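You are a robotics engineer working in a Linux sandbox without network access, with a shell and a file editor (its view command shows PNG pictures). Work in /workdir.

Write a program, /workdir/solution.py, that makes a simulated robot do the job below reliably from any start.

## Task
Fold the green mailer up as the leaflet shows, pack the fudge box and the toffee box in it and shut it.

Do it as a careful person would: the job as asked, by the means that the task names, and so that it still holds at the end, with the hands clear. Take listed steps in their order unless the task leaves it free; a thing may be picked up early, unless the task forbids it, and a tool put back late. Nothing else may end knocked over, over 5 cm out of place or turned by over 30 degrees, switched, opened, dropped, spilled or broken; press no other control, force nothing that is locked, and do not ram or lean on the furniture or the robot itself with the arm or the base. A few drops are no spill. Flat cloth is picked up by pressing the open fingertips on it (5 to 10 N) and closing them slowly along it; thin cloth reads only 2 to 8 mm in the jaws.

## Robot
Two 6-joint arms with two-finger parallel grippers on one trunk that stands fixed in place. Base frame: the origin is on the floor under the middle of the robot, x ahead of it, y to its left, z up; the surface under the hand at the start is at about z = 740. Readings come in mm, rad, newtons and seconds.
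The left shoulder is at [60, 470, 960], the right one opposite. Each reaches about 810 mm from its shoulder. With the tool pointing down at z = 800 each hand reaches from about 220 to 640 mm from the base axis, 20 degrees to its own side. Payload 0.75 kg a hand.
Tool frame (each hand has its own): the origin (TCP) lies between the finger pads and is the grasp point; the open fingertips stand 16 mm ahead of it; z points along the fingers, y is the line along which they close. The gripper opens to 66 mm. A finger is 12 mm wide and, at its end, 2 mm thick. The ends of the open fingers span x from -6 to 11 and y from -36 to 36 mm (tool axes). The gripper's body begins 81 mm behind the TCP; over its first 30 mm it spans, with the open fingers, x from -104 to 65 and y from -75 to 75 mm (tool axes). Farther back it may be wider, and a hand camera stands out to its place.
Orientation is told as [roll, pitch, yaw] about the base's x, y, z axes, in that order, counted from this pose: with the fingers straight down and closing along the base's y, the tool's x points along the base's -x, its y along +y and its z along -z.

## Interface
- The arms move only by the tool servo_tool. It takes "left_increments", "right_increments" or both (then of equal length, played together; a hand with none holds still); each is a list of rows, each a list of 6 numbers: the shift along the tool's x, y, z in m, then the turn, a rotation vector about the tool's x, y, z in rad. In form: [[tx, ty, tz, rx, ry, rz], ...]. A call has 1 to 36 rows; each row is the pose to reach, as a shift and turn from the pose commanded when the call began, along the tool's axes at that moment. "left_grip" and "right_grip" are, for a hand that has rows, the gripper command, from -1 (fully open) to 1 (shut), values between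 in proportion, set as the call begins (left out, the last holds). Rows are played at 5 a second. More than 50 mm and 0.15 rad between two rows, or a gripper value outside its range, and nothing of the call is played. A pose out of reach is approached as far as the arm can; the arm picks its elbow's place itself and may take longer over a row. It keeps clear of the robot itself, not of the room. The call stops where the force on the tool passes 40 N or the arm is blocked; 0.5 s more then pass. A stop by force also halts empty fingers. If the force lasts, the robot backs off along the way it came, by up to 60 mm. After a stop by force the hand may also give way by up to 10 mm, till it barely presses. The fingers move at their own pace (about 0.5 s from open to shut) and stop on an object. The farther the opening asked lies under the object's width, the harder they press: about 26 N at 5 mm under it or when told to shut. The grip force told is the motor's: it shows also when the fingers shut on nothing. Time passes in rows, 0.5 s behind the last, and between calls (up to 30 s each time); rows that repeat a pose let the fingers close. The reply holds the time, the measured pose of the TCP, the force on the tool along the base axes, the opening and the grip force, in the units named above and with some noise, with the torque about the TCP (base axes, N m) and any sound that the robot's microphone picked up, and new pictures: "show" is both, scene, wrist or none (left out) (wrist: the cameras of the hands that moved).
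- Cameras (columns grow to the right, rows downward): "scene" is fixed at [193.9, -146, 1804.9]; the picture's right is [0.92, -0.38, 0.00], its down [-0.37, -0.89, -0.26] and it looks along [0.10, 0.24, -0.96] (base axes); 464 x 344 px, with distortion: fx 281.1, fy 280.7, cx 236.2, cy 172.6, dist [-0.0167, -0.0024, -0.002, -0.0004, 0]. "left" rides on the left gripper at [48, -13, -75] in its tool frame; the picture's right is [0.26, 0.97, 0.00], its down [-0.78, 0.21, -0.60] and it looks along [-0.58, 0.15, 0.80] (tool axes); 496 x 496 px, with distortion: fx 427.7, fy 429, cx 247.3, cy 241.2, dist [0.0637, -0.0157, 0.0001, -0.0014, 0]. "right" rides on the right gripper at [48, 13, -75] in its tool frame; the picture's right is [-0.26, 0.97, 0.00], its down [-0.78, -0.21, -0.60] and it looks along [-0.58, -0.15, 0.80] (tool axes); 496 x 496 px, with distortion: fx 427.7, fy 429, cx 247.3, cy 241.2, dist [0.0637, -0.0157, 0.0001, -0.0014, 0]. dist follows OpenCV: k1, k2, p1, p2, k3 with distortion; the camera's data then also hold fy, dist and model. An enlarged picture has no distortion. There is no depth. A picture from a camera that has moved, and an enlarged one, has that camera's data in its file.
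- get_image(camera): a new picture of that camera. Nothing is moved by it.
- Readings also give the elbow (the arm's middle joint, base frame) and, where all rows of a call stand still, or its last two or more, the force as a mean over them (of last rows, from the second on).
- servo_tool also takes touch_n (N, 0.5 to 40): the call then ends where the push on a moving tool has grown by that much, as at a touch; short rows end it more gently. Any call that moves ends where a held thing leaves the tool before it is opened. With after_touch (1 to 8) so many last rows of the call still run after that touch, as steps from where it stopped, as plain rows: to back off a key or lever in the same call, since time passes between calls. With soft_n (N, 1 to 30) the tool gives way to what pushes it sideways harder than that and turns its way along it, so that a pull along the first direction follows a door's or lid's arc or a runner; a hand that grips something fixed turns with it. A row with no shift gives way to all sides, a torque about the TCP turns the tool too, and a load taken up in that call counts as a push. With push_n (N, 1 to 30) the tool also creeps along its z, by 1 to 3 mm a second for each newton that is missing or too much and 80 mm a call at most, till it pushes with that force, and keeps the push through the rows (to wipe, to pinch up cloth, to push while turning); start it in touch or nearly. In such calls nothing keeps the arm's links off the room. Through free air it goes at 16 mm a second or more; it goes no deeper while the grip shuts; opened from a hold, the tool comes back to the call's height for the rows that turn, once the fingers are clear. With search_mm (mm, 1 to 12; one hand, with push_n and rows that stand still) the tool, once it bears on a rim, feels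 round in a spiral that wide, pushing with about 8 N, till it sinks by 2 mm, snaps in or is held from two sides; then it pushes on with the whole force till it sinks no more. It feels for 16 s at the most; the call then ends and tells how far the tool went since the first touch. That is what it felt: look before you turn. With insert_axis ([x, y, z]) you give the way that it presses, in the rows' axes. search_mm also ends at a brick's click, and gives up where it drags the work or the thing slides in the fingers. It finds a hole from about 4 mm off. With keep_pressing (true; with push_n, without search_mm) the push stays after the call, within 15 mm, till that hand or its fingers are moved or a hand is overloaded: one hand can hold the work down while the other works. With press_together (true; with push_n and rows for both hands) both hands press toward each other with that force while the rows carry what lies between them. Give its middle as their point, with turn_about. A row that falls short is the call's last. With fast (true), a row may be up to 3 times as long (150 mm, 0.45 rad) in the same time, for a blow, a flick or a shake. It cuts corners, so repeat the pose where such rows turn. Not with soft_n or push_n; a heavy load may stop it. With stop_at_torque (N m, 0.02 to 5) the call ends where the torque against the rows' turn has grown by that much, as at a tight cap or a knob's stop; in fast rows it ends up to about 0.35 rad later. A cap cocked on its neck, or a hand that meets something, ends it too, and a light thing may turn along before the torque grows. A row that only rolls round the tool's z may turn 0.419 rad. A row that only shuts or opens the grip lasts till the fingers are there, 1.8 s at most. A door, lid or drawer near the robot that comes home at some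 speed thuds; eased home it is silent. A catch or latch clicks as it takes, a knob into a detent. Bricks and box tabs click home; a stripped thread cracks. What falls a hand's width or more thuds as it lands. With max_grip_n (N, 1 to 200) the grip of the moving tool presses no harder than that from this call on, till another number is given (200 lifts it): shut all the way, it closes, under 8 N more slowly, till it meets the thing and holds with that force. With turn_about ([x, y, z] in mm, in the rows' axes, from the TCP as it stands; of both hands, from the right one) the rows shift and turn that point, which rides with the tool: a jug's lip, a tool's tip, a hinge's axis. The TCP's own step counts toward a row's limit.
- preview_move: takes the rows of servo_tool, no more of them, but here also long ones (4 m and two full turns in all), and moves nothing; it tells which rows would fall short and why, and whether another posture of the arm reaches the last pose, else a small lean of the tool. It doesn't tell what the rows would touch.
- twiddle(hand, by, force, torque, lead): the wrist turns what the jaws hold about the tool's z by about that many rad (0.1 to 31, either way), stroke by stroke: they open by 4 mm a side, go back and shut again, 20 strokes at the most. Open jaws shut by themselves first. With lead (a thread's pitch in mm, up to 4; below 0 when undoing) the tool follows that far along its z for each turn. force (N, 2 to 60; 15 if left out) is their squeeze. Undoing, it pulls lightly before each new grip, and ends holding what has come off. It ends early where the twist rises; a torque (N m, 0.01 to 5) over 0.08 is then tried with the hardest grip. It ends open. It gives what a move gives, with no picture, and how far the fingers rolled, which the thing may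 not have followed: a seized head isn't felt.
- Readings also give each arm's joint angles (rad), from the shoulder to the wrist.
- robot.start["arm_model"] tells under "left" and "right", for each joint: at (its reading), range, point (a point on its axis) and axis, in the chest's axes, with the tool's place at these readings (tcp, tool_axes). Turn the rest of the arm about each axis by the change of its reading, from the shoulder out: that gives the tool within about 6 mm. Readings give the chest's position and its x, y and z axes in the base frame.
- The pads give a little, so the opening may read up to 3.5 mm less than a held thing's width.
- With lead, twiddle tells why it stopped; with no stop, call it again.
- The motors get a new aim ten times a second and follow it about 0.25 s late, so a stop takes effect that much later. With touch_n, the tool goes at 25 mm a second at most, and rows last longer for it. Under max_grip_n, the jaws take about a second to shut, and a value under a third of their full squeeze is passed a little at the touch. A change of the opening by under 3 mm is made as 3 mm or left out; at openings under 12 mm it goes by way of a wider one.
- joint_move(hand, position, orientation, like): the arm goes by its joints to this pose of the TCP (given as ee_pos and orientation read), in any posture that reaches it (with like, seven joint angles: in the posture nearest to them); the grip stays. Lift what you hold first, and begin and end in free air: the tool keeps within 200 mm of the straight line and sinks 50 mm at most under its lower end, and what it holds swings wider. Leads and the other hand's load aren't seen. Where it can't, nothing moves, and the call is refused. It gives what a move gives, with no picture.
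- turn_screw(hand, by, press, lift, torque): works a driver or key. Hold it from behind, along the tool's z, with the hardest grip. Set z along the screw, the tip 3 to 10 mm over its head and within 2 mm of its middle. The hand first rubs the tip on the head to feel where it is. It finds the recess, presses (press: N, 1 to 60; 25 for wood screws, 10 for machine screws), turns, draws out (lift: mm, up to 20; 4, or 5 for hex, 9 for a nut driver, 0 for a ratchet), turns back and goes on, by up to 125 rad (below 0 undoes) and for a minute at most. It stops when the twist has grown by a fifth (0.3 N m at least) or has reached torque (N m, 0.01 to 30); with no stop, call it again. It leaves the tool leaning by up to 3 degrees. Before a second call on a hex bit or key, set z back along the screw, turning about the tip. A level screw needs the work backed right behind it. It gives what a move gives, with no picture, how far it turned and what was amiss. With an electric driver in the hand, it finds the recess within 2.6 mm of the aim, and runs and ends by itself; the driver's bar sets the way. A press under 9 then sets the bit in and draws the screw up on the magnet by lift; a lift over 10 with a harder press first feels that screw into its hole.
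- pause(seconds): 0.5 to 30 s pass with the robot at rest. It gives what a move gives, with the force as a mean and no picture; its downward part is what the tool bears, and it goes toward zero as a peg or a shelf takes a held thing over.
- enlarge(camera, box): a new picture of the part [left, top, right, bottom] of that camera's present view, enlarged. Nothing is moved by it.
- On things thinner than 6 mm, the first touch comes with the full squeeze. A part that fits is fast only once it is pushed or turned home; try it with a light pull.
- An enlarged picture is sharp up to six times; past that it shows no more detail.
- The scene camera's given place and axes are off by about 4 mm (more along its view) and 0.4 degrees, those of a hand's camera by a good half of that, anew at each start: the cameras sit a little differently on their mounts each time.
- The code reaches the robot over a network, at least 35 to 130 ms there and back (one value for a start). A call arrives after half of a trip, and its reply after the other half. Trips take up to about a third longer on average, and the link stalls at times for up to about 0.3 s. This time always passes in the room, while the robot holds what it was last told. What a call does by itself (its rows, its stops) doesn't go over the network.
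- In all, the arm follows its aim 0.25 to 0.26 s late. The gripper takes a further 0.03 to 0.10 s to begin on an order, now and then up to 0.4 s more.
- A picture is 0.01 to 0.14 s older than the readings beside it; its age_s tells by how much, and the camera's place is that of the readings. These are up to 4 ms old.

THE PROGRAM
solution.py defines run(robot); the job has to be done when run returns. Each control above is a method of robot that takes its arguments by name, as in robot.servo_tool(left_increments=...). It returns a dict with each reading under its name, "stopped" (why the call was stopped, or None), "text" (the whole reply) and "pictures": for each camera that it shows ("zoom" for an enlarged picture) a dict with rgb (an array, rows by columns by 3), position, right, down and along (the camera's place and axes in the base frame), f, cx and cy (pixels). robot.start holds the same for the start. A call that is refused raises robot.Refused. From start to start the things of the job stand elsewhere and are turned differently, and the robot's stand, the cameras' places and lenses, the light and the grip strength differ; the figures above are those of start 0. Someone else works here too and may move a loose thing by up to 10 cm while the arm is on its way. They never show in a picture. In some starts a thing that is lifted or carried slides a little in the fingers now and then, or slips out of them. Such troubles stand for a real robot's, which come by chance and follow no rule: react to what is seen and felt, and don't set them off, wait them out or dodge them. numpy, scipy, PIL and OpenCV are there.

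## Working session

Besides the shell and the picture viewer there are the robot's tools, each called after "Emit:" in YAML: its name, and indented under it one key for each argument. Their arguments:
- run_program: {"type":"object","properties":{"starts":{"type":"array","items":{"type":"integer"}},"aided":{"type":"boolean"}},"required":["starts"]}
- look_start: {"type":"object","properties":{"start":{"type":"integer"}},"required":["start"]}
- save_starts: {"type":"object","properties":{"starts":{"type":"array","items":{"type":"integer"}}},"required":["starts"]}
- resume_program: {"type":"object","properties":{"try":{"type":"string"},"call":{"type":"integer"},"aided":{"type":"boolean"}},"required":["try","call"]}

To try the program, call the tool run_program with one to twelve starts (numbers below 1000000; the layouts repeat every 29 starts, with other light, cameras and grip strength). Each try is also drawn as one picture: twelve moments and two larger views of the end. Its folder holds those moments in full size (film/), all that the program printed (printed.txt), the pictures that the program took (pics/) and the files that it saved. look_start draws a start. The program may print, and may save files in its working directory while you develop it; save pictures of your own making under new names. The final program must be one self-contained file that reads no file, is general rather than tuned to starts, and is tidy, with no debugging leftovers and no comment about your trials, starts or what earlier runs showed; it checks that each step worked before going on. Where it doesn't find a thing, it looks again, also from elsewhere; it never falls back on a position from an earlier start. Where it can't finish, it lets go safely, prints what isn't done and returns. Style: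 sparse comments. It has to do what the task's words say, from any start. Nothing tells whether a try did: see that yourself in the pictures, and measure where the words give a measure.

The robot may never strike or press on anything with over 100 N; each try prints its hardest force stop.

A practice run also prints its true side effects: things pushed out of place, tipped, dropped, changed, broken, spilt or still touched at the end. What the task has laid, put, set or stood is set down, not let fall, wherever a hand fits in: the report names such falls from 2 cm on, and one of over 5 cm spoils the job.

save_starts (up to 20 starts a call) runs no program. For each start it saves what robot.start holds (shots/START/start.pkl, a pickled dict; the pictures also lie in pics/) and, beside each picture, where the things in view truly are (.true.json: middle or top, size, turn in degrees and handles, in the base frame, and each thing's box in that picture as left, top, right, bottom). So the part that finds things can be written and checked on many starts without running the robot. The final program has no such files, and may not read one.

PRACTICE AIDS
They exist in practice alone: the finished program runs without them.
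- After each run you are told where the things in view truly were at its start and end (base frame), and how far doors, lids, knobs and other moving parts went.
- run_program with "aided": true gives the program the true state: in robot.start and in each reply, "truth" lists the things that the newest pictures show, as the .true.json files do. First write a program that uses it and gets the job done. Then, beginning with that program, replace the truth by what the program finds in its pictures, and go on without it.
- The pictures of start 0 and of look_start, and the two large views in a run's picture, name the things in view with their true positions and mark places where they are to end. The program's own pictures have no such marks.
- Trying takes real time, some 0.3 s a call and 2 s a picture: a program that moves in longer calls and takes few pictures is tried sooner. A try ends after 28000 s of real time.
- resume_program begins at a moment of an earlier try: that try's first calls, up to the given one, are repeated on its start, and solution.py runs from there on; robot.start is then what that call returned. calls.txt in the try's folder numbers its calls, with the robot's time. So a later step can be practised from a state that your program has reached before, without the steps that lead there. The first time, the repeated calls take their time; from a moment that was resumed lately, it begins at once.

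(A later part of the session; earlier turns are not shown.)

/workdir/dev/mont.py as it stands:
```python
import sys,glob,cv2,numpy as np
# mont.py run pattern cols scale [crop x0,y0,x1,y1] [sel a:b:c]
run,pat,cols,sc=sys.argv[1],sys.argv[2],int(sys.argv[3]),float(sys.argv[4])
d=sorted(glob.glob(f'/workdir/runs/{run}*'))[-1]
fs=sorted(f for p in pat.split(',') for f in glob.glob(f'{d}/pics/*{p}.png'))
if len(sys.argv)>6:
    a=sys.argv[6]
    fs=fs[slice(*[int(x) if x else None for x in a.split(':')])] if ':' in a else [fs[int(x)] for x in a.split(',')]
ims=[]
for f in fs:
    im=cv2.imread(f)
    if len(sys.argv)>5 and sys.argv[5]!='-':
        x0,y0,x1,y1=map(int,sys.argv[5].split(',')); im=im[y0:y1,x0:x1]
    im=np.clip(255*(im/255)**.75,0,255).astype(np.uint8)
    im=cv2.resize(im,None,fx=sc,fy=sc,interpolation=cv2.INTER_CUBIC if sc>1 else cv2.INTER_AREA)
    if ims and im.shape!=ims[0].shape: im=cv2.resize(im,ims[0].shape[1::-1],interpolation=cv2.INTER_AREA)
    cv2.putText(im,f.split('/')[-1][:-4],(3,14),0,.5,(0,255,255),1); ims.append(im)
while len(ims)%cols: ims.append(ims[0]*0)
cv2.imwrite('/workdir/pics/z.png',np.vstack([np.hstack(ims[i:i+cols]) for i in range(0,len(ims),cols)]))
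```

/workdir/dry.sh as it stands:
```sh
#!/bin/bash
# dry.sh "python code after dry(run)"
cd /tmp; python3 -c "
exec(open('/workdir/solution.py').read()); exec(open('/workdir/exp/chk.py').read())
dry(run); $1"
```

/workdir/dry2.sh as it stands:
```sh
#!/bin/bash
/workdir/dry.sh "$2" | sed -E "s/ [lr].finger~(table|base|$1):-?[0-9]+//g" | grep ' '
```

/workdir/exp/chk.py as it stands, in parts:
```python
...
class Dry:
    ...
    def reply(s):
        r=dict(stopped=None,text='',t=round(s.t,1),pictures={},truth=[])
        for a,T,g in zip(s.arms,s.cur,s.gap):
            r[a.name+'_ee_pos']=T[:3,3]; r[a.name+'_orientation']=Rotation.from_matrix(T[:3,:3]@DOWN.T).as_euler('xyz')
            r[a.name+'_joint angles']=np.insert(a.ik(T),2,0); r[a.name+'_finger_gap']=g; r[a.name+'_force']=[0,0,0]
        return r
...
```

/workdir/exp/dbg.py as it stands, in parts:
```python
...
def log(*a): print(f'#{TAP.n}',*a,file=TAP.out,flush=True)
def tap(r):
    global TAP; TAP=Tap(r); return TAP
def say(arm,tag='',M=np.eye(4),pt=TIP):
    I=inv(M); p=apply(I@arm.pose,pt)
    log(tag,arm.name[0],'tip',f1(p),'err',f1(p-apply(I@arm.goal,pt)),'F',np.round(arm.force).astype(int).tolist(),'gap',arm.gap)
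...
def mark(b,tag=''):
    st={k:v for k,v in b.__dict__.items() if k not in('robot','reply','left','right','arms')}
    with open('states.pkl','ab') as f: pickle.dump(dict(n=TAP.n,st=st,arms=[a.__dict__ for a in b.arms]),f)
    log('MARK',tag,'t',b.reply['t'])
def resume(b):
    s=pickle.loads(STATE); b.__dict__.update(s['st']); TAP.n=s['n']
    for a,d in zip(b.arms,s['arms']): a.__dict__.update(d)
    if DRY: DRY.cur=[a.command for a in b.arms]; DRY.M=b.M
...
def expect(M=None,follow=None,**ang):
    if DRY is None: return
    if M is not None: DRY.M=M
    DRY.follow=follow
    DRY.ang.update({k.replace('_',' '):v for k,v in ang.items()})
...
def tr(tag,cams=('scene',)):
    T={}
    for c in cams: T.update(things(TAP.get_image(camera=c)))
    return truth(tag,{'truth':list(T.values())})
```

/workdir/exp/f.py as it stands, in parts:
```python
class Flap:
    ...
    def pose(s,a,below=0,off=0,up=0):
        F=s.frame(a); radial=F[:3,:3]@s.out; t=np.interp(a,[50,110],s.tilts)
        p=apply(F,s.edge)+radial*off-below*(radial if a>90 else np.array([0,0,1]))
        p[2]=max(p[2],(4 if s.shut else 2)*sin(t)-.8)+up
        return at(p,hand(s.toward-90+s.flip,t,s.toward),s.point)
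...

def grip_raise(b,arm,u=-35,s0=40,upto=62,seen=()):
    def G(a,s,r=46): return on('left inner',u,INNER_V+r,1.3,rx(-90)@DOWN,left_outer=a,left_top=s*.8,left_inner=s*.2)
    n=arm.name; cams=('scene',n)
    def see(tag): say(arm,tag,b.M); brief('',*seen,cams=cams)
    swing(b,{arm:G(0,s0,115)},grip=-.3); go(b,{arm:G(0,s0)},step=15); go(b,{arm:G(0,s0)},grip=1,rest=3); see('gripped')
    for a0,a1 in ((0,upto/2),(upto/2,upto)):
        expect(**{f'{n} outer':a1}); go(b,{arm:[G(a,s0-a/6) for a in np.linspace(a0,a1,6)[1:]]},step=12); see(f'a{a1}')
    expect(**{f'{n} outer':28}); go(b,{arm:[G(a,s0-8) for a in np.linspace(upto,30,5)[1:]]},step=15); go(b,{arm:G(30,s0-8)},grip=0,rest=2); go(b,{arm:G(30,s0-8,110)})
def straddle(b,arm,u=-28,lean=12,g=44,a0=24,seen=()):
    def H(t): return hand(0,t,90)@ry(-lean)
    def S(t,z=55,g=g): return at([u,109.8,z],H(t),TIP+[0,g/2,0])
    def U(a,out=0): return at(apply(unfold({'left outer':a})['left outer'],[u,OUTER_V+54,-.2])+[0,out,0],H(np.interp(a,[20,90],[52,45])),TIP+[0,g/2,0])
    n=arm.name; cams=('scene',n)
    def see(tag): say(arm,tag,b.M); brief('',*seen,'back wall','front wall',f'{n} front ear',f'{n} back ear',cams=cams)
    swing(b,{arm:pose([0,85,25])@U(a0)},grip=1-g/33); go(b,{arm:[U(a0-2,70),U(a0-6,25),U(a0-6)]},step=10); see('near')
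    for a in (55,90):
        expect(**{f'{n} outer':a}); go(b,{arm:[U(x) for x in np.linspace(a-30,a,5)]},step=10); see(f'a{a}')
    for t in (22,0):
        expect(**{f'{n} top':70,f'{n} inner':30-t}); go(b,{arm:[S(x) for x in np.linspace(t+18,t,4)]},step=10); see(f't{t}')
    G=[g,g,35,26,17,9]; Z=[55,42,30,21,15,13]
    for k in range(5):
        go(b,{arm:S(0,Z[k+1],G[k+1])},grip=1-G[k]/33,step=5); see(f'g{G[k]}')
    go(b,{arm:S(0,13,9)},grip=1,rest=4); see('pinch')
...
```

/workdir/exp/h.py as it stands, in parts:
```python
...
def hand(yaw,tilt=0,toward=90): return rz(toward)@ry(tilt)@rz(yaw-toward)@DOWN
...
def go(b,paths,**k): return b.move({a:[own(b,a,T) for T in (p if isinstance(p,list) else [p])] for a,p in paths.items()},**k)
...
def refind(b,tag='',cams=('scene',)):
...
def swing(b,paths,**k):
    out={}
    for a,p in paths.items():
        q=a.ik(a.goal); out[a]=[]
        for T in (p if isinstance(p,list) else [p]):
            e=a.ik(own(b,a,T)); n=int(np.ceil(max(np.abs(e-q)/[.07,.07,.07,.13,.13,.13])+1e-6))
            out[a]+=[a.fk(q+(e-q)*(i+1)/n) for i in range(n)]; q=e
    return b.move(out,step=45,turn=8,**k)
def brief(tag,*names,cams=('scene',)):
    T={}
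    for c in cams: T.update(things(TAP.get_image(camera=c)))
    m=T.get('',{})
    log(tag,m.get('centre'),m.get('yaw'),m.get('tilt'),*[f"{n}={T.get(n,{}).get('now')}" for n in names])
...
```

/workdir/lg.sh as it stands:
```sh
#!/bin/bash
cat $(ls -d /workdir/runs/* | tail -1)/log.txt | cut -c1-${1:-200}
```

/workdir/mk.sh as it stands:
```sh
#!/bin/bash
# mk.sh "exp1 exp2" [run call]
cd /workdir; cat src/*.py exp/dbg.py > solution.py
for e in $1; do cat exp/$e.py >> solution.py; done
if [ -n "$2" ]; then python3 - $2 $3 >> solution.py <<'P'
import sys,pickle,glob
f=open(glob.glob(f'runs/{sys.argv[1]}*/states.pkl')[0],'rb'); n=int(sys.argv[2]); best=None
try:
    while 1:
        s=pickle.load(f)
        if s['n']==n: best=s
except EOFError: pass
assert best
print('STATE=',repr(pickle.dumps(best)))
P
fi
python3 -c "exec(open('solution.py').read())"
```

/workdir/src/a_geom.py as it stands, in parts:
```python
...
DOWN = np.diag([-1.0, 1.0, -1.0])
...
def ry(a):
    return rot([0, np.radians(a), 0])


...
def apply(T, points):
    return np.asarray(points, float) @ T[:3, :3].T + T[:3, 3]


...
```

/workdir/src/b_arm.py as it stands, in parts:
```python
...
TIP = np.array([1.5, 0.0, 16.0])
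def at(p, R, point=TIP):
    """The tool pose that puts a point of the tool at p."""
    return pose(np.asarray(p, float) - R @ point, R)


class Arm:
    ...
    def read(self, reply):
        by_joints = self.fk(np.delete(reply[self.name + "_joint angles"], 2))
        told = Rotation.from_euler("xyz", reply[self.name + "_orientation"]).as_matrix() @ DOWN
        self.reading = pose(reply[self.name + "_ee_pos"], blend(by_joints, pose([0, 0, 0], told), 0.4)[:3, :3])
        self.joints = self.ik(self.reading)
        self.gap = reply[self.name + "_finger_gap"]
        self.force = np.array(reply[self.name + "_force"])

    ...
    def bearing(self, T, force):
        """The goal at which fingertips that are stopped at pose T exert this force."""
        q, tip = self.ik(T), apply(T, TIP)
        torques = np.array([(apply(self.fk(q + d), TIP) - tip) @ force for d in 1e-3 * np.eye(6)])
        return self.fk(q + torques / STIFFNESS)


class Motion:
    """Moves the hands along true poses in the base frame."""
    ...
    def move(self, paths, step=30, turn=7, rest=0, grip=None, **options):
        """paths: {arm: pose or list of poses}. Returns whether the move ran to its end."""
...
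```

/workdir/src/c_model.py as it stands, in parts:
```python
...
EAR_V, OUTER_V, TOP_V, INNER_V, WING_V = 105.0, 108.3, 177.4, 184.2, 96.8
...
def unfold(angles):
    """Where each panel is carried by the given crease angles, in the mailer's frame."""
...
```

```bash
cd /workdir && ./lg.sh 220 | sed 's/right //g; s/ wall//g'
```

```text
#203 near r tip [-26.4, -147.1, 32.6] err [1.6, -0.6, -1.3] F [-6, -6, 5] gap 43.9
#205  [401.0, 7.0, 741.0] -91.0 0 outer=19.3 top=29.0 inner=5.0 back=74.7 front=83.4 front ear=87.2 back ear=83.7
#206 a55 r tip [-26.7, -129.6, 57.5] err [1.3, -3.6, -3.6] F [-1, -5, 0] gap 44.2
#208  [401.0, 7.0, 741.0] -91.0 0 outer=47.3 top=28.3 inner=5.2 back=74.7 front=83.4 front ear=87.2 back ear=83.7
#209 a90 r tip [-25.9, -96.7, 69.2] err [2.1, -2.5, -1.7] F [-5, -9, 4] gap 44.2
#211  [401.0, 7.0, 741.0] -91.0 0 outer=84.7 top=-9.5 inner=0.5 back=74.7 front=83.4 front ear=88.7 back ear=87.9
#212 t22 r tip [-27.0, -90.0, 62.5] err [1.0, -0.6, -0.7] F [-6, -8, 2] gap 43.9
#214  [401.0, 7.0, 741.0] -91.0 0 outer=87.0 top=5.6 inner=4.4 back=74.7 front=83.4 front ear=89.1 back ear=None
#215 t0 r tip [-27.0, -89.2, 54.1] err [1.0, -1.4, -0.9] F [-6, -9, 1] gap 43.9
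#217  [401.0, 7.0, 741.0] -91.0 0 outer=86.4 top=16.9 inner=7.2 back=74.7 front=83.4 front ear=89.0 back ear=88.5
#218 g44 r tip [-25.8, -85.1, 54.6] err [2.2, 2.7, 12.6] F [-1, 0, 22] gap 45.4
#220  [401.0, 7.0, 741.0] -91.0 0 outer=89.4 top=13.4 inner=7.2 back=74.7 front=83.4 front ear=89.5 back ear=89.4
#221 g44 r tip [-24.4, -83.1, 55.4] err [3.6, 9.2, 25.4] F [-5, 1, 37] gap 46.8
#223  [401.0, 7.0, 741.0] -91.0 0 outer=90.4 top=10.8 inner=8.0 back=74.7 front=83.3 front ear=90.8 back ear=91.1
#224 >> stopped in row 2 (hand): the force on the tool passed its limit at 52 N (the readings are from after the stop); the commanded pose is now the measured one
#224 g35 r tip [-24.0, -84.7, 56.5] err [0.0, 0.0, 0.0] F [0, 0, 1] gap 45.1
#226  [402.0, 7.0, 741.0] -91.0 0 outer=90.0 top=8.7 inner=7.9 back=74.7 front=82.8 front ear=89.6 back ear=90.1
#227 >> stopped in row 8 (hand): the force on the tool passed its limit at 47 N (the readings are from after the stop); the commanded pose is now the measured one
#227 g26 r tip [-20.2, -82.3, 59.5] err [0.0, 0.0, 0.0] F [-1, -1, 3] gap 26.6
#229  [402.0, 17.0, 741.0] -90.0 0 outer=92.1 top=-0.2 inner=5.0 back=74.6 front=82.4 front ear=107.0 back ear=97.3
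#230 >> stopped in row 10 (hand): the force on the tool passed its limit at 45 N (the readings are from after the stop); the commanded pose is now the measured one
#230 g17 r tip [-17.2, -82.6, 60.5] err [0.0, 0.0, 0.0] F [0, -1, 3] gap 16.9
#232  [402.0, 22.0, 741.0] -90.0 0 outer=91.5 top=-3.2 inner=3.8 back=74.6 front=82.3 front ear=100.2 back ear=94.7
#233 >> stopped in row 5 (hand): the force on the tool passed its limit at 41 N (the readings are from after the stop); the commanded pose is now the measured one
#233 pinch r tip [-16.5, -83.1, 60.3] err [0.0, 0.0, 0.0] F [0, 0, 4] gap 5.0
#235  [404.0, 28.0, 742.0] -90.0 0 outer=90.3 top=-1.7 inner=3.6 back=74.6 front=82.3 front ear=89.8 back ear=90.0
#235 MARK  t 388.2
```

```bash
cd /workdir && python3 - <<'E'
s=open('exp/f.py').read()
s=s.replace("swing(b,{arm:pose([0,85,25])@U(a0)},grip=1-g/33); go(b,{arm:[U(a0-2,70),U(a0-6,25),U(a0-6)]},step=10); see('near')","swing(b,{arm:[pose([0,105,75])@U(a0),U(a0,118)]},grip=1-g/33); expect(**{f'{n} top':60}); go(b,{arm:[U(a0,60),U(a0-4,30)]},step=10); see('mid'); go(b,{arm:U(a0-4)},step=10); see('near')")
open('exp/f.py','w').write(s)
E
./mk.sh "h f x16" 037 201 && ./dry2.sh 'R(top|outer)' | cut -c1-220
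```

```text
2 r.finger~Rinner:0
5 r.finger~Rinner:0
8 r.finger~Rinner:0
11 r.finger~Rfront ear:1 r.finger~Rinner:0
14 r.finger~Rfront ear:1 r.finger~Rinner:0
17 r.finger~Rinner:0
20 r.finger~Rinner:0
23 r.finger~Rinner:0
26 r.finger~Rinner:0
29 r.finger~Rinner:0
32 r.finger~Rfront ear:2 r.finger~Rinner:0
35 r.finger~Rfront ear:0 r.finger~Rinner:0
time 20.3 calls 37
```

Emit:
resume_program:
  try: "037_start16"
  call: 201
  aided: true

```text
start 16: the program ran to its end; ended at 391 s after 37 calls; force stops 5, the hardest at 53 N; side effects: xmas box right roll is still touched; xmas box right inner is still touched; picture: runs/039_start16/film.png
truly, at the start (base frame, mm): green mailer middle [292.0, -4.0, 741.0], turned -86.0 degrees; fudge box middle [381.0, 320.0, 751.0], turned -11.0 degrees; green mailer inside top [296.0, -3.0, 743.0], turned -86.0 degrees; toffee box middle [325.0, -384.0, 750.0], turned -127.0 degrees; green mailer left outer wall middle [283.0, 139.0, 741.0], turned to 0.0 degrees (shut 90.0, open 0.0); green mailer left back ear middle [383.0, 137.0, 741.0], turned to 0.0 degrees (shut 90.0, open 0.0); green mailer left wall top middle [280.0, 177.0, 741.0], turned to 0.0 degrees (shut 90.0, open 0.0); green mailer left inner wall middle [278.0, 214.0, 741.0], turned to 0.0 degrees (shut 90.0, open 0.0); green mailer left front ear middle [184.0, 125.0, 741.0], turned to -0.0 degrees (shut 90.0, open 0.0); green mailer back wall middle [392.0, 3.0, 741.0], turned to -0.0 degrees (shut 90.0, open 0.0); green mailer left lid wing middle [485.0, 131.0, 741.0], turned to 0.0 degrees (shut 90.0, open 0.0); green mailer right wall top middle [303.0, -184.0, 741.0], turned to 0.0 degrees (shut 90.0, open 0.0); green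 mailer right outer wall middle [300.0, -146.0, 741.0], turned to 0.0 degrees (shut 90.0, open 0.0); green mailer right inner wall middle [305.0, -221.0, 741.0], turned to 0.0 degrees (shut 90.0, open 0.0); green mailer right back ear middle [399.0, -132.0, 741.0], turned to 0.0 degrees (shut 90.0, open 0.0); green mailer right front ear middle [200.0, -145.0, 741.0], turned to -0.0 degrees (shut 90.0, open 0.0)
truly, at the end (base frame, mm): green mailer middle [410.0, 22.0, 741.0], turned -91.0 degrees; fudge box middle [381.0, 320.0, 751.0], turned -11.0 degrees; green mailer inside top [414.0, 22.0, 743.0], turned -91.0 degrees; toffee box middle [325.0, -384.0, 750.0], turned -127.0 degrees; green mailer right wall top middle [408.0, -82.0, 812.0], turned to 63.4 degrees (shut 90.0, open 0.0); green mailer right inner wall middle [409.0, -46.0, 808.0], turned to 36.1 degrees (shut 90.0, open 0.0); green mailer right front ear middle [369.0, -81.0, 778.0], turned to 92.1 degrees (shut 90.0, open 0.0); green mailer right outer wall middle [408.0, -86.0, 776.0], turned to 90.5 degrees (shut 90.0, open 0.0); green mailer front wall middle [340.0, 23.0, 776.0], turned to 84.3 degrees (shut 90.0, open 0.0); green mailer left front ear middle [372.0, 129.0, 778.0], turned to 87.8 degrees (shut 90.0, open 0.0); green mailer back wall middle [483.0, 21.0, 776.0], turned to 79.5 degrees (shut 90.0, open 0.0); green mailer left back ear middle [455.0, 129.0, 780.0], turned to 85.8 degrees (shut 90.0, open 0.0); green mailer left outer wall middle [412.0, 165.0, 742.0], turned to 0.0 degrees (shut 90.0, open 0.0); green mailer right lid wing middle [497.0, -102.0, 875.0], turned to 0.1 degrees (shut 90.0, open 0.0); green mailer lid middle [499.0, 21.0, 874.0], turned to 1.9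 degrees (shut 90.0, open 0.0); green mailer left lid wing middle [496.0, 144.0, 875.0], turned to 10.6 degrees (shut 90.0, open 0.0)
truly, parts that move: green mailer left outer wall turns from 90 (shut) to 0 (open) degrees: 0 at the start, 0 to 0.1 on the way, 0 at the end; green mailer left back ear turns from 90 (shut) to 0 (open) degrees: 0 at the start, 0 to 86.1 on the way, 85.8 at the end; green mailer left wall top turns from 90 (shut) to 0 (open) degrees: 0 at the start, 0 to 0 on the way, 0 at the end; green mailer left inner wall turns from 90 (shut) to 0 (open) degrees: 0 at the start, 0 to 0 on the way, -0 at the end; green mailer left front ear turns from 90 (shut) to 0 (open) degrees: -0 at the start, -0 to 88.2 on the way, 87.8 at the end; green mailer back wall turns from 90 (shut) to 0 (open) degrees: -0 at the start, -0 to 79.5 on the way, 79.5 at the end; green mailer left lid wing turns from 90 (shut) to 0 (open) degrees: 0 at the start, 0 to 10.6 on the way, 10.6 at the end; green mailer right wall top turns from 90 (shut) to 0 (open) degrees: 0 at the start, 0 to 106 on the way, 63.4 at the end
```

```bash
cd /workdir && ./lg.sh 220 | sed 's/right //g; s/ wall//g'
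```

```text
#203 mid r tip [-27.7, -176.3, 34.8] err [0.3, -0.3, -0.9] F [-4, -5, 4] gap 43.6
#205  [401.0, 7.0, 741.0] -91.0 0 outer=40.4 top=41.4 inner=7.7 back=74.7 front=83.4 front ear=87.2 back ear=83.7
#206 near r tip [-23.3, -143.7, 47.1] err [4.7, 2.3, 11.4] F [-11, -16, 20] gap 45.4
#208  [403.0, 9.0, 741.0] -91.0 0 outer=64.1 top=106.0 inner=-3.6 back=76.3 front=83.4 front ear=92.7 back ear=None
#209 a55 r tip [-25.7, -127.0, 62.1] err [2.3, -1.0, 0.9] F [-1, -2, -5] gap 43.8
#211  [403.0, 9.0, 741.0] -91.0 0 outer=75.3 top=65.0 inner=3.4 back=76.3 front=83.4 front ear=87.2 back ear=None
#212 a90 r tip [-24.9, -96.3, 70.3] err [3.1, -2.0, -0.5] F [-6, -7, 4] gap 43.9
#214  [403.0, 9.0, 741.0] -91.0 0 outer=83.7 top=67.9 inner=5.8 back=76.3 front=83.4 front ear=88.5 back ear=None
#215 t22 r tip [-25.4, -87.1, 68.1] err [2.6, 2.3, 4.8] F [-7, -8, 7] gap 43.8
#217  [403.0, 9.0, 741.0] -91.0 0 outer=92.5 top=62.1 inner=21.6 back=77.6 front=83.1 front ear=112.1 back ear=105.6
#218 t0 r tip [-23.4, -84.3, 68.0] err [4.6, 3.5, 13.0] F [-7, -11, 14] gap 43.2
#220  [403.0, 9.0, 741.0] -91.0 0 outer=93.4 top=50.4 inner=48.9 back=78.1 front=82.9 front ear=127.4 back ear=105.7
#221 g44 r tip [-22.0, -81.4, 67.1] err [6.0, 6.4, 25.1] F [-9, -13, 30] gap 42.1
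#223  [403.0, 9.0, 741.0] -91.0 0 outer=93.4 top=50.7 inner=49.0 back=78.3 front=83.2 front ear=127.6 back ear=None
#224 >> stopped in row 3 (hand): the force on the tool passed its limit at 48 N (the readings are from after the stop); the commanded pose is now the measured one
#224 g44 r tip [-21.9, -81.2, 67.2] err [0.0, 0.0, 0.0] F [-3, -4, 3] gap 43.6
#226  [403.0, 9.0, 741.0] -91.0 0 outer=93.0 top=51.5 inner=48.0 back=78.4 front=83.4 front ear=124.0 back ear=None
#227 >> stopped in row 9 (hand): the force on the tool passed its limit at 46 N (the readings are from after the stop); the commanded pose is now the measured one
#227 g35 r tip [-19.0, -79.5, 67.1] err [0.0, 0.0, 0.0] F [-1, -2, 2] gap 36.3
#229  [406.0, 13.0, 741.0] -91.0 0 outer=92.5 top=50.7 inner=51.7 back=78.7 front=83.8 front ear=121.3 back ear=None
#230 >> stopped in row 10 (hand): the force on the tool passed its limit at 48 N (the readings are from after the stop); the commanded pose is now the measured one
#230 g26 r tip [-16.8, -80.2, 69.1] err [0.0, 0.0, 0.0] F [-2, -3, 3] gap 28.5
#232  [408.0, 17.0, 741.0] -91.0 0 outer=92.3 top=53.7 inner=48.8 back=78.8 front=84.4 front ear=121.3 back ear=None
#233 >> stopped in row 10 (hand): the force on the tool passed its limit at 47 N (the readings are from after the stop); the commanded pose is now the measured one
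#233 g17 r tip [-14.8, -79.4, 72.0] err [0.0, 0.0, 0.0] F [-3, -2, 3] gap 19.2
#235  [409.0, 21.0, 741.0] -91.0 0 outer=92.1 top=58.0 inner=41.4 back=79.0 front=84.4 front ear=116.0 back ear=None
#236 >> stopped in row 4 (hand): the force on the tool passed its limit at 53 N (the readings are from after the stop); the commanded pose is now the measured one
#236 pinch r tip [-14.3, -80.0, 72.7] err [0.0, 0.0, 0.0] F [0, 0, 1] gap 25.5
#238  [410.0, 22.0, 742.0] -91.0 0 outer=90.3 top=62.7 inner=35.4 back=79.3 front=84.4 front ear=90.2 back ear=None
#238 MARK  t 390.7
```

```bash
cd /workdir
python3 - <<'E'
s=open('exp/f.py').read()
s=s[:s.index('def straddle')]
s=s.replace("s0=40,upto=62","s0=40,upto=84").replace("G(a,s0-a/6)","G(a,s0-a/4.5)").replace("{f'{n} outer':28}","{f'{n} outer':40}").replace("G(a,s0-8) for a in np.linspace(upto,30,5)","G(a,s0-16) for a in np.linspace(upto,42,5)").replace("G(30,s0-8)","G(42,s0-16)").replace("G(30,s0-8,110)","G(42,s0-16,110)")
s+='''
def straddle(b,arm,u=-28,lean=12,g=66,a0=38,seen=()):
    def H(t): return hand(0,t,90)@ry(-lean)
    def S(t,z=55,g=g,out=0): return at([u,109.8+out,z],H(t),TIP+[0,g/2,0])
    def U(a,out=0): return at(apply(unfold({'left outer':a})['left outer'],[u,OUTER_V+54,-.2])+[0,out,0],H(55),TIP+[0,g/2,0])
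    n=arm.name; cams=('scene',n)
    def see(tag): say(arm,tag,b.M); brief('',*seen,'back wall','front wall',f'{n} front ear',f'{n} back ear',cams=cams)
    swing(b,{arm:[pose([0,95,60])@U(a0),U(a0,100)]},grip=1-g/33); expect(**{f'{n} top':60}); go(b,{arm:[U(a0-2,35)]},step=10); see('mid'); go(b,{arm:U(a0)},step=10); see('near')
    expect(**{f'{n} outer':88}); go(b,{arm:[U(x) for x in np.linspace(a0+8,88,6)]},step=10); see(f'up')
    for t,o in ((32,2),(14,3),(0,2)):
        expect(**{f'{n} top':70,f'{n} inner':30-t}); go(b,{arm:S(t,55,g,o)},step=10,turn=4); see(f't{t}')
    G=[g,57,47,37,27,17,9]; Z=[55,46,35,27,21,17,15]
    for k in range(6):
        go(b,{arm:S(0,Z[k+1],G[k+1])},grip=1-G[k]/33,step=5); see(f'g{G[k]}')
        if b.reply['stopped']: return
    go(b,{arm:S(0,15,9)},grip=1,rest=4); see('pinch')
HE=hand(90,6,140)
def restore(b,arm,wa):
    def G(w,up=0): return at(apply(unfold({'back':w,'left back ear':88})['left back ear'],[66.5+44,EAR_V+40,1.3])+[0,0,up],hand(-180,16+w-wa,180))
    swing(b,{arm:G(wa)@pose([0,0,-60])},grip=0); go(b,{arm:G(wa)}); go(b,{arm:G(wa)},grip=1,rest=3)
    go(b,{arm:[G(w) for w in np.linspace(wa,98,5)]},step=8); say(arm,'restore',b.M); tr('down',('scene',arm.name))
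    go(b,{arm:G(88)}); go(b,{arm:G(88)},grip=.4,rest=2); go(b,{arm:G(88)@pose([0,0,-60])}); refind(b,'free',('scene',arm.name))
'''
open('exp/f.py','w').write(s)
E
cat > exp/x16.py <<'E'
def run(robot):
    b=Motion(tap(robot)); L,R=b.arms; resume(b); expect(back=75,front=84,left_back_ear=86,left_front_ear=87,right_back_ear=85,right_front_ear=87,right_top=36,right_inner=7)
    A_,H=R,L; n=A_.name; seen=[f'{n} outer wall',f'{n} wall top',f'{n} inner wall']
    go(b,{A_:at([-10,200,140],hand(-180,15,120))})
    restore(b,A_,75); expect(back=82); mark(b)
    swing(b,{A_:[at([-30,200,140],hand(-160,15,90)),at([-30,230,140],hand(0,15,90))]})
    grip_raise(b,A_,seen=seen); refind(b,'free',('scene',n)); mark(b)
    straddle(b,A_,seen=seen); mark(b)
E
./mk.sh "h f x16" 036 184 && ./dry2.sh 'R(inner|top|outer)' | cut -c1-220
```

```text
4 r.finger~Rback ear:0
5 r.finger~Rfront ear:2 r.finger~Rback ear:0
8 r.finger~Rback ear:0
37 r.finger~Rfront ear:3
40 r.finger~Rfront ear:3
64 r.finger~Rfront ear:2
67 r.finger~Rfront ear:0
time 51.699999999999996 calls 69
```

Emit:
resume_program:
  try: "036_start16"
  call: 184
  aided: true

```text
start 16: the program ran to its end; ended at 401 s after 66 calls; force stops 0; side effects: xmas box is still touched; xmas box right inner is still touched; picture: runs/040_start16/film.png
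truly, at the start (base frame, mm): green mailer middle [292.0, -4.0, 741.0], turned -86.0 degrees; fudge box middle [381.0, 320.0, 751.0], turned -11.0 degrees; green mailer inside top [296.0, -3.0, 743.0], turned -86.0 degrees; toffee box middle [325.0, -384.0, 750.0], turned -127.0 degrees; green mailer left outer wall middle [283.0, 139.0, 741.0], turned to 0.0 degrees (shut 90.0, open 0.0); green mailer left back ear middle [383.0, 137.0, 741.0], turned to 0.0 degrees (shut 90.0, open 0.0); green mailer left wall top middle [280.0, 177.0, 741.0], turned to 0.0 degrees (shut 90.0, open 0.0); green mailer left inner wall middle [278.0, 214.0, 741.0], turned to 0.0 degrees (shut 90.0, open 0.0); green mailer left front ear middle [184.0, 125.0, 741.0], turned to -0.0 degrees (shut 90.0, open 0.0); green mailer back wall middle [392.0, 3.0, 741.0], turned to -0.0 degrees (shut 90.0, open 0.0); green mailer left lid wing middle [485.0, 131.0, 741.0], turned to 0.0 degrees (shut 90.0, open 0.0); green mailer right wall top middle [303.0, -184.0, 741.0], turned to 0.0 degrees (shut 90.0, open 0.0); green mailer right outer wall middle [300.0, -146.0, 741.0], turned to 0.0 degrees (shut 90.0, open 0.0); green mailer right inner wall middle [305.0, -221.0, 741.0], turned to 0.0 degrees (shut 90.0, open 0.0); green mailer right back ear middle [399.0, -132.0, 741.0], turned to 0.0 degrees (shut 90.0, open 0.0); green mailer right front ear middle [200.0, -145.0, 741.0], turned to -0.0 degrees (shut 90.0, open 0.0)
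truly, at the end (base frame, mm): green mailer middle [400.0, 6.0, 741.0], turned -92.0 degrees; fudge box middle [381.0, 320.0, 751.0], turned -11.0 degrees; green mailer inside top [404.0, 6.0, 743.0], turned -92.0 degrees; toffee box middle [325.0, -384.0, 750.0], turned -127.0 degrees; green mailer right front ear middle [356.0, -97.0, 778.0], turned to 89.6 degrees (shut 90.0, open 0.0); green mailer right outer wall middle [396.0, -102.0, 776.0], turned to 89.9 degrees (shut 90.0, open 0.0); green mailer right inner wall middle [397.0, -95.0, 779.0], turned to 109.4 degrees (shut 90.0, open 0.0); green mailer right wall top middle [396.0, -99.0, 812.0], turned to 69.3 degrees (shut 90.0, open 0.0); green mailer left front ear middle [364.0, 114.0, 778.0], turned to 88.2 degrees (shut 90.0, open 0.0); green mailer left back ear middle [445.0, 112.0, 778.0], turned to 86.1 degrees (shut 90.0, open 0.0); green mailer front wall middle [330.0, 9.0, 776.0], turned to 83.9 degrees (shut 90.0, open 0.0); green mailer back wall middle [471.0, 4.0, 776.0], turned to 83.6 degrees (shut 90.0, open 0.0); green mailer left outer wall middle [406.0, 149.0, 742.0], turned to 0.0 degrees (shut 90.0, open 0.0); green mailer right lid wing middle [476.0, -120.0, 876.0], turned to 0.1 degrees (shut 90.0, open 0.0); green mailer lid middle [481.0, 3.0, 875.0], turned to 0.7 degrees (shut 90.0, open 0.0); green mailer left lid wing middle [481.0, 126.0, 876.0], turned to 10.5 degrees (shut 90.0, open 0.0)
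truly, parts that move: green mailer left outer wall turns from 90 (shut) to 0 (open) degrees: 0 at the start, 0 to 0 on the way, 0 at the end; green mailer left back ear turns from 90 (shut) to 0 (open) degrees: 0 at the start, 0 to 86.1 on the way, 86.1 at the end; green mailer left wall top turns from 90 (shut) to 0 (open) degrees: 0 at the start, 0 to 0 on the way, 0 at the end; green mailer left inner wall turns from 90 (shut) to 0 (open) degrees: 0 at the start, 0 to 0 on the way, -0 at the end; green mailer left front ear turns from 90 (shut) to 0 (open) degrees: -0 at the start, -0 to 88.2 on the way, 88.2 at the end; green mailer back wall turns from 90 (shut) to 0 (open) degrees: -0 at the start, -0 to 92 on the way, 83.6 at the end; green mailer left lid wing turns from 90 (shut) to 0 (open) degrees: 0 at the start, 0 to 10.5 on the way, 10.5 at the end; green mailer right wall top turns from 90 (shut) to 0 (open) degrees: 0 at the start, 0 to 77.1 on the way, 69.3 at the end
```

```bash
cd /workdir && ./lg.sh 220 | sed 's/right //g; s/ wall//g'
```

```text
#189 restore r tip [23.1, -103.8, 42.6] err [2.3, 2.6, 3.3] F [4, 4, 4] gap 1.9
#191 down ([401.0, 6.0, 741.0], -2.0, 0) F 83 B 92 lid 1 tk - |L fe 88 be - w 0,-,- wg 10 |R fe 87 be 89 w 1,36,7 wg 0
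#196 free ([400.0, 6.0, 741.0], -2.0, 0) F 83 B 83 lid 1 tk - |L fe 88 be 86 w 0,-,- wg 10 |R fe 87 be 84 w 1,36,7 wg 0
#196    M [400.2, 6.2] -2.1
#196 MARK  t 355.1
#200 gripped r tip [-34.8, -216.0, 34.6] err [0.2, 2.4, 0.2] F [2, 4, 3] gap 1.8
#202  [400.0, 6.0, 741.0] -92.0 0 outer=0.0 top=33.6 inner=5.8
#203 a42.0 r tip [-36.2, -175.5, 94.8] err [-1.2, 0.6, -2.9] F [-6, -5, -2] gap 1.8
#205  [400.0, 6.0, 741.0] -92.0 0 outer=38.8 top=29.2 inner=5.1
#206 a84 r tip [-36.5, -102.1, 120.0] err [-1.5, -0.1, -1.1] F [-9, -12, -2] gap 1.8
#208  [400.0, 6.0, 741.0] -92.0 0 outer=81.4 top=22.3 inner=2.5
#213 free ([400.0, 6.0, 741.0], -2.0, 0) F 83 B 82 lid 1 tk - |L fe 88 be 86 w 0,-,- wg 10 |R fe 87 be 84 w -,27,4 wg 0
#213    M [400.4, 6.3] -2.0
#213 MARK  t 377.7
#215 mid r tip [-29.4, -167.9, 57.6] err [-1.4, 1.1, -1.2] F [-5, -3, 4] gap 65.8
#217  [400.0, 6.0, 741.0] -92.0 0 outer=52.2 top=38.3 inner=7.3 back=81.8 front=83.4 front ear=87.2 back ear=83.8
#218 near r tip [-27.4, -130.9, 60.2] err [0.6, 1.9, -0.2] F [-5, -5, 4] gap 65.8
#220  [400.0, 6.0, 741.0] -92.0 0 outer=75.3 top=46.7 inner=7.9 back=81.1 front=83.4 front ear=87.2 back ear=None
#221 up r tip [-26.1, -92.9, 80.2] err [1.9, -0.1, -2.1] F [-4, -7, 3] gap 66.0
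#223  [400.0, 6.0, 741.0] -92.0 0 outer=86.2 top=43.7 inner=9.1 back=81.0 front=83.3 front ear=88.9 back ear=None
#224 t32 r tip [-27.4, -84.4, 73.3] err [0.6, -0.6, 0.8] F [-3, -5, 3] gap 65.8
#226  [400.0, 6.0, 741.0] -92.0 0 outer=89.0 top=60.1 inner=12.5 back=81.1 front=83.3 front ear=89.4 back ear=None
#227 t14 r tip [-26.8, -81.1, 63.8] err [1.2, -0.4, 0.8] F [-6, -9, 4] gap 65.7
#229  [400.0, 6.0, 741.0] -92.0 0 outer=90.4 top=70.8 inner=21.7 back=81.8 front=83.5 front ear=90.0 back ear=None
#230 t0 r tip [-26.1, -78.8, 56.7] err [1.9, -0.0, 1.7] F [-4, -7, 4] gap 65.7
#232  [400.0, 6.0, 741.0] -92.0 0 outer=90.4 top=75.0 inner=32.6 back=82.2 front=83.8 front ear=90.0 back ear=None
#233 g66 r tip [-26.1, -80.6, 47.2] err [1.9, 0.7, 1.2] F [-1, 1, 6] gap 65.8
#235  [400.0, 6.0, 741.0] -92.0 0 outer=90.4 top=74.3 inner=42.9 back=82.4 front=83.9 front ear=90.1 back ear=None
#236 g57 r tip [-26.2, -85.2, 36.9] err [1.8, 1.1, 1.9] F [1, 4, 5] gap 56.9
#238  [400.0, 6.0, 741.0] -92.0 0 outer=88.1 top=76.3 inner=55.6 back=82.7 front=83.9 front ear=89.3 back ear=None
#239 g47 r tip [-26.8, -90.8, 28.5] err [1.2, 0.5, 1.5] F [1, 3, 5] gap 46.9
#241  [400.0, 6.0, 741.0] -92.0 0 outer=88.4 top=76.6 inner=68.2 back=82.9 front=83.9 front ear=89.3 back ear=None
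#242 g37 r tip [-27.2, -94.7, 22.1] err [0.8, 1.6, 1.1] F [1, 4, 5] gap 37.2
#244  [400.0, 6.0, 741.0] -92.0 0 outer=88.7 top=76.8 inner=79.6 back=83.1 front=83.9 front ear=89.4 back ear=None
#245 g27 r tip [-27.5, -97.0, 19.6] err [0.5, 4.3, 2.6] F [5, 10, -4] gap 27.4
#247  [400.0, 6.0, 741.0] -92.0 0 outer=88.9 top=77.1 inner=87.0 back=83.3 front=83.9 front ear=89.4 back ear=None
#248 >> stopped in row 1 (hand): the held thing left the tool; the commanded pose is now the measured one
#248 g17 r tip [-25.3, -104.2, 18.5] err [0.0, 0.0, 0.0] F [0, 0, 1] gap 17.2
#250  [400.0, 6.0, 741.0] -92.0 0 outer=89.9 top=69.3 inner=109.4 back=83.6 front=83.9 front ear=89.6 back ear=None
#250 MARK  t 400.4
```

```bash
cd /workdir && tail -8 runs/040_start16/calls.txt | cut -c1-260; cat > exp/x17.py <<'E'
def run(robot):
    b=Motion(tap(robot)); L,R=b.arms; resume(b); expect(back=83,front=84,left_back_ear=86,left_front_ear=87,right_back_ear=89,right_front_ear=89,right_top=70,right_inner=110,right_outer=90)
    r=TAP.pause(seconds=1); log(r['text'],list(r))
    def S(z): return at([-28,105.3,z],DOWN@ry(-12))
    go(b,{R:S(15)},grip=1,rest=4); log(b.reply['text']); tr('pinch',('scene','right'))
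    go(b,{R:S(15)},grip=.2,rest=2); tr('open',('scene','right'))
    go(b,{R:S(15)@pose([0,0,-90])},show='both'); tr('up',('scene','right')); mark(b)
E
./mk.sh "h f x17" 040 250
```

```text
243 397.6 s get_image
244 397.7 s get_image
245 398.6 s servo_tool
246 398.7 s get_image
247 398.7 s get_image
248 400.4 s servo_tool
249 400.4 s get_image
250 400.5 s get_image
```

Emit:
resume_program:
  try: "040_start16"
  call: 250
  aided: true

```text
start 16: the program ran to its end; ended at 406 s after 10 calls; force stops 0; side effects: none; picture: runs/041_start16/film.png
truly, at the start (base frame, mm): green mailer middle [292.0, -4.0, 741.0], turned -86.0 degrees; fudge box middle [381.0, 320.0, 751.0], turned -11.0 degrees; green mailer inside top [296.0, -3.0, 743.0], turned -86.0 degrees; toffee box middle [325.0, -384.0, 750.0], turned -127.0 degrees; green mailer left outer wall middle [283.0, 139.0, 741.0], turned to 0.0 degrees (shut 90.0, open 0.0); green mailer left back ear middle [383.0, 137.0, 741.0], turned to 0.0 degrees (shut 90.0, open 0.0); green mailer left wall top middle [280.0, 177.0, 741.0], turned to 0.0 degrees (shut 90.0, open 0.0); green mailer left inner wall middle [278.0, 214.0, 741.0], turned to 0.0 degrees (shut 90.0, open 0.0); green mailer left front ear middle [184.0, 125.0, 741.0], turned to -0.0 degrees (shut 90.0, open 0.0); green mailer back wall middle [392.0, 3.0, 741.0], turned to -0.0 degrees (shut 90.0, open 0.0); green mailer left lid wing middle [485.0, 131.0, 741.0], turned to 0.0 degrees (shut 90.0, open 0.0); green mailer right wall top middle [303.0, -184.0, 741.0], turned to 0.0 degrees (shut 90.0, open 0.0); green mailer right outer wall middle [300.0, -146.0, 741.0], turned to 0.0 degrees (shut 90.0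, open 0.0); green mailer right inner wall middle [305.0, -221.0, 741.0], turned to 0.0 degrees (shut 90.0, open 0.0); green mailer right back ear middle [399.0, -132.0, 741.0], turned to 0.0 degrees (shut 90.0, open 0.0); green mailer right front ear middle [200.0, -145.0, 741.0], turned to -0.0 degrees (shut 90.0, open 0.0)
truly, at the end (base frame, mm): green mailer middle [397.0, -1.0, 741.0], turned -93.0 degrees; fudge box middle [381.0, 320.0, 751.0], turned -11.0 degrees; green mailer inside top [401.0, -1.0, 743.0], turned -93.0 degrees; toffee box middle [325.0, -384.0, 750.0], turned -127.0 degrees; green mailer left front ear middle [362.0, 107.0, 778.0], turned to 88.0 degrees (shut 90.0, open 0.0); green mailer right inner wall middle [392.0, -120.0, 815.0], turned to 63.0 degrees (shut 90.0, open 0.0); green mailer front wall middle [327.0, 2.0, 776.0], turned to 83.9 degrees (shut 90.0, open 0.0); green mailer right front ear middle [352.0, -105.0, 778.0], turned to 87.3 degrees (shut 90.0, open 0.0); green mailer left outer wall middle [403.0, 142.0, 742.0], turned to 0.5 degrees (shut 90.0, open 0.0); green mailer back wall middle [468.0, -4.0, 776.0], turned to 83.0 degrees (shut 90.0, open 0.0); green mailer right wall top middle [390.0, -152.0, 799.0], turned to 43.6 degrees (shut 90.0, open 0.0); green mailer right outer wall middle [391.0, -131.0, 768.0], turned to 51.1 degrees (shut 90.0, open 0.0); green mailer right lid wing middle [473.0, -128.0, 876.0], turned to 0.1 degrees (shut 90.0, open 0.0); green mailer lid middle [479.0, -5.0, 875.0], turned to 0.9 degrees (shut 90.0, open 0.0); green mailer left lid wing middle [479.0, 118.0, 876.0], turned to 10.5 degrees (shut 90.0, open 0.0); green mailer left inner wall middle [407.0, 217.0,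 742.0], turned to 0.0 degrees (shut 90.0, open 0.0)
truly, parts that move: green mailer left outer wall turns from 90 (shut) to 0 (open) degrees: 0 at the start, 0 to 0.5 on the way, 0.5 at the end; green mailer left back ear turns from 90 (shut) to 0 (open) degrees: 0 at the start, 0 to 86.1 on the way, 86 at the end; green mailer left wall top turns from 90 (shut) to 0 (open) degrees: 0 at the start, 0 to 0 on the way, 0 at the end; green mailer left inner wall turns from 90 (shut) to 0 (open) degrees: 0 at the start, 0 to 0 on the way, 0 at the end; green mailer left front ear turns from 90 (shut) to 0 (open) degrees: -0 at the start, -0 to 88.2 on the way, 88 at the end; green mailer back wall turns from 90 (shut) to 0 (open) degrees: -0 at the start, -0 to 92 on the way, 83 at the end; green mailer left lid wing turns from 90 (shut) to 0 (open) degrees: 0 at the start, 0 to 10.5 on the way, 10.5 at the end; green mailer right wall top turns from 90 (shut) to 0 (open) degrees: 0 at the start, 0 to 77.1 on the way, 43.6 at the end
```

```bash
cd /workdir && ./lg.sh 220 | grep -v -E 'joint|elbow|torque|orient'; python3 dev/mont.py 041 right 4 .7 - -4:
```

```text
#251 t: 402.1
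left_ee_pos: [395.2, 54.9, 759.0]
left_force: [-0.2, -0.9, 1.7]
left_mean force: [0.58, -0.85, 2.17]
left_finger_gap: 0.0
left_gripper_force: 26.0
right_ee_pos: [371.5, -101.5, 774.4]
right_force: [0.2, -0.5, 0.6]
right_mean force: [0.31, 0.61, 0.3]
right_finger_gap: 17.2
right_gripper_force: 0.1
chest position: [-0.2, 0.0, 959.8]
#252 t: 403.6
left_ee_pos: [395.1, 54.7, 759.1]
left_force: [0.8, -1.5, 0.5]
left_mean force: [0.82, -1.26, 0.33]
left_finger_gap: 0.0
left_gripper_force: 25.9
right_ee_pos: [371.4, -101.3, 774.4]
right_force: [4.0, 3.5, 12.3]
right_mean force: [4.75, 3.12, 12.13]
right_finger_gap: 8.2
right_gripper_force: 33.3
chest position: [-0.3, 0.0, 959.8]
chest axes: [[1.0, 0.0, 0.0002], [0.0, 1.0, 0.0], [-0.0002, 0.0, 1.0]]
#254 pinch ([400.0, 5.0, 742.0], -2.0, 0) F 84 B 84 lid 1 tk - |L fe 88 be 86 w 0,-,- wg 10 |R fe 90 be - w 90,70,111 wg 0
#257 open ([398.0, -1.0, 741.0], -2.0, 0) F 84 B 84 lid 1 tk - |L fe 88 be - w 0,-,0 wg 10 |R fe 89 be - w 89,66,97 wg 0
#260 up ([397.0, -1.0, 741.0], -3.0, 0) F 84 B 83 lid 1 tk - |L fe 88 be - w 0,-,0 wg 10 |R fe 87 be - w 51,44,63 wg 0
#260 MARK  t 406.2
```

View /workdir/pics/z.png

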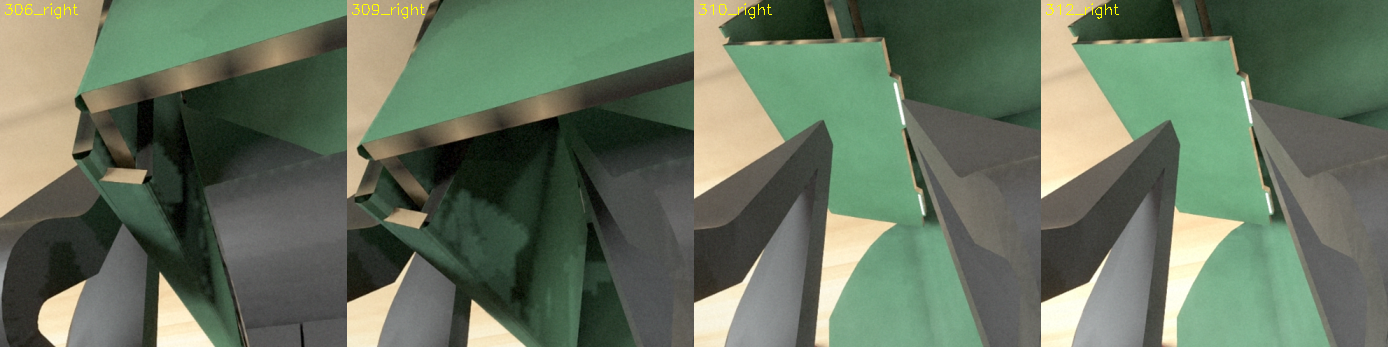

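```bash
cd /workdir && python3 dev/mont.py 040 right 3 1 - -3:; tail -1 runs/041_start16/log.txt; grep -n "list\|\['" runs/041_start16/log.txt | cut -c1-600 | head -3
```

```text
#260 MARK  t 406.2
21:chest axes: [[1.0, 0.0, 0.0001], [0.0, 1.0, 0.0], [-0.0001, 0.0, 1.0]] ['stopped', 'text', 't', 'left_ee_pos', 'left_orientation', 'left_force', 'left_mean force', 'left_ft_torque', 'left_finger_gap', 'left_gripper_force', 'left_joint angles', 'left_elbow', 'right_ee_pos', 'right_orientation', 'right_force', 'right_mean force', 'right_ft_torque', 'right_finger_gap', 'right_gripper_force', 'right_joint angles', 'right_elbow', 'chest position', 'chest axes', 'truth', 'pictures']
```

View /workdir/pics/z.png

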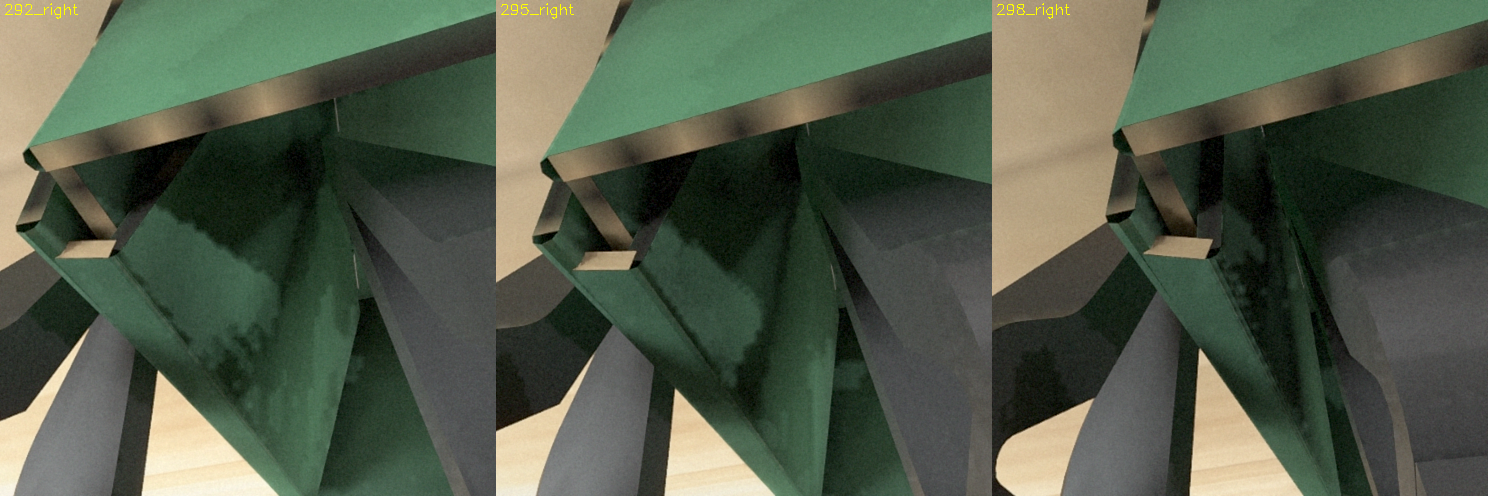

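```bash
cd /workdir && cat > exp/x17.py <<'E'
def run(robot):
    b=Motion(tap(robot)); L,R=b.arms; resume(b); expect(back=83,front=84,left_back_ear=86,left_front_ear=87,right_back_ear=89,right_front_ear=89,right_top=70,right_inner=110,right_outer=90)
    L.command,L.goal=L.reading,L.pose
    b.move({L:L.bearing(L.pose,[0,0,-14])},rest=1); say(L,'holds',b.M)
    n='right'; seen=[f'{n} outer wall',f'{n} wall top',f'{n} inner wall']
    def see(tag): say(R,tag,b.M); brief('',*seen,'back wall','front wall',cams=('scene',n))
    def S(z,v=105.3): return at([-28,v,z],DOWN@ry(-12))
    go(b,{R:S(30)},rest=1); see('up')
    go(b,{R:S(30)},grip=1,rest=6,max_grip_n=10); see('pinch')
    for z in (24,18,12,6,0):
        go(b,{R:S(z)},step=3); see(z)
        if b.reply['stopped']: break
    b.move({R:R.pose}); see('relax'); mark(b)
    go(b,{R:S(15)},grip=.2,rest=2); see('open')
'''
E
sed -i '$d' exp/x17.py; ./mk.sh "h f x17" 040 250
```

```text
(no output)
```

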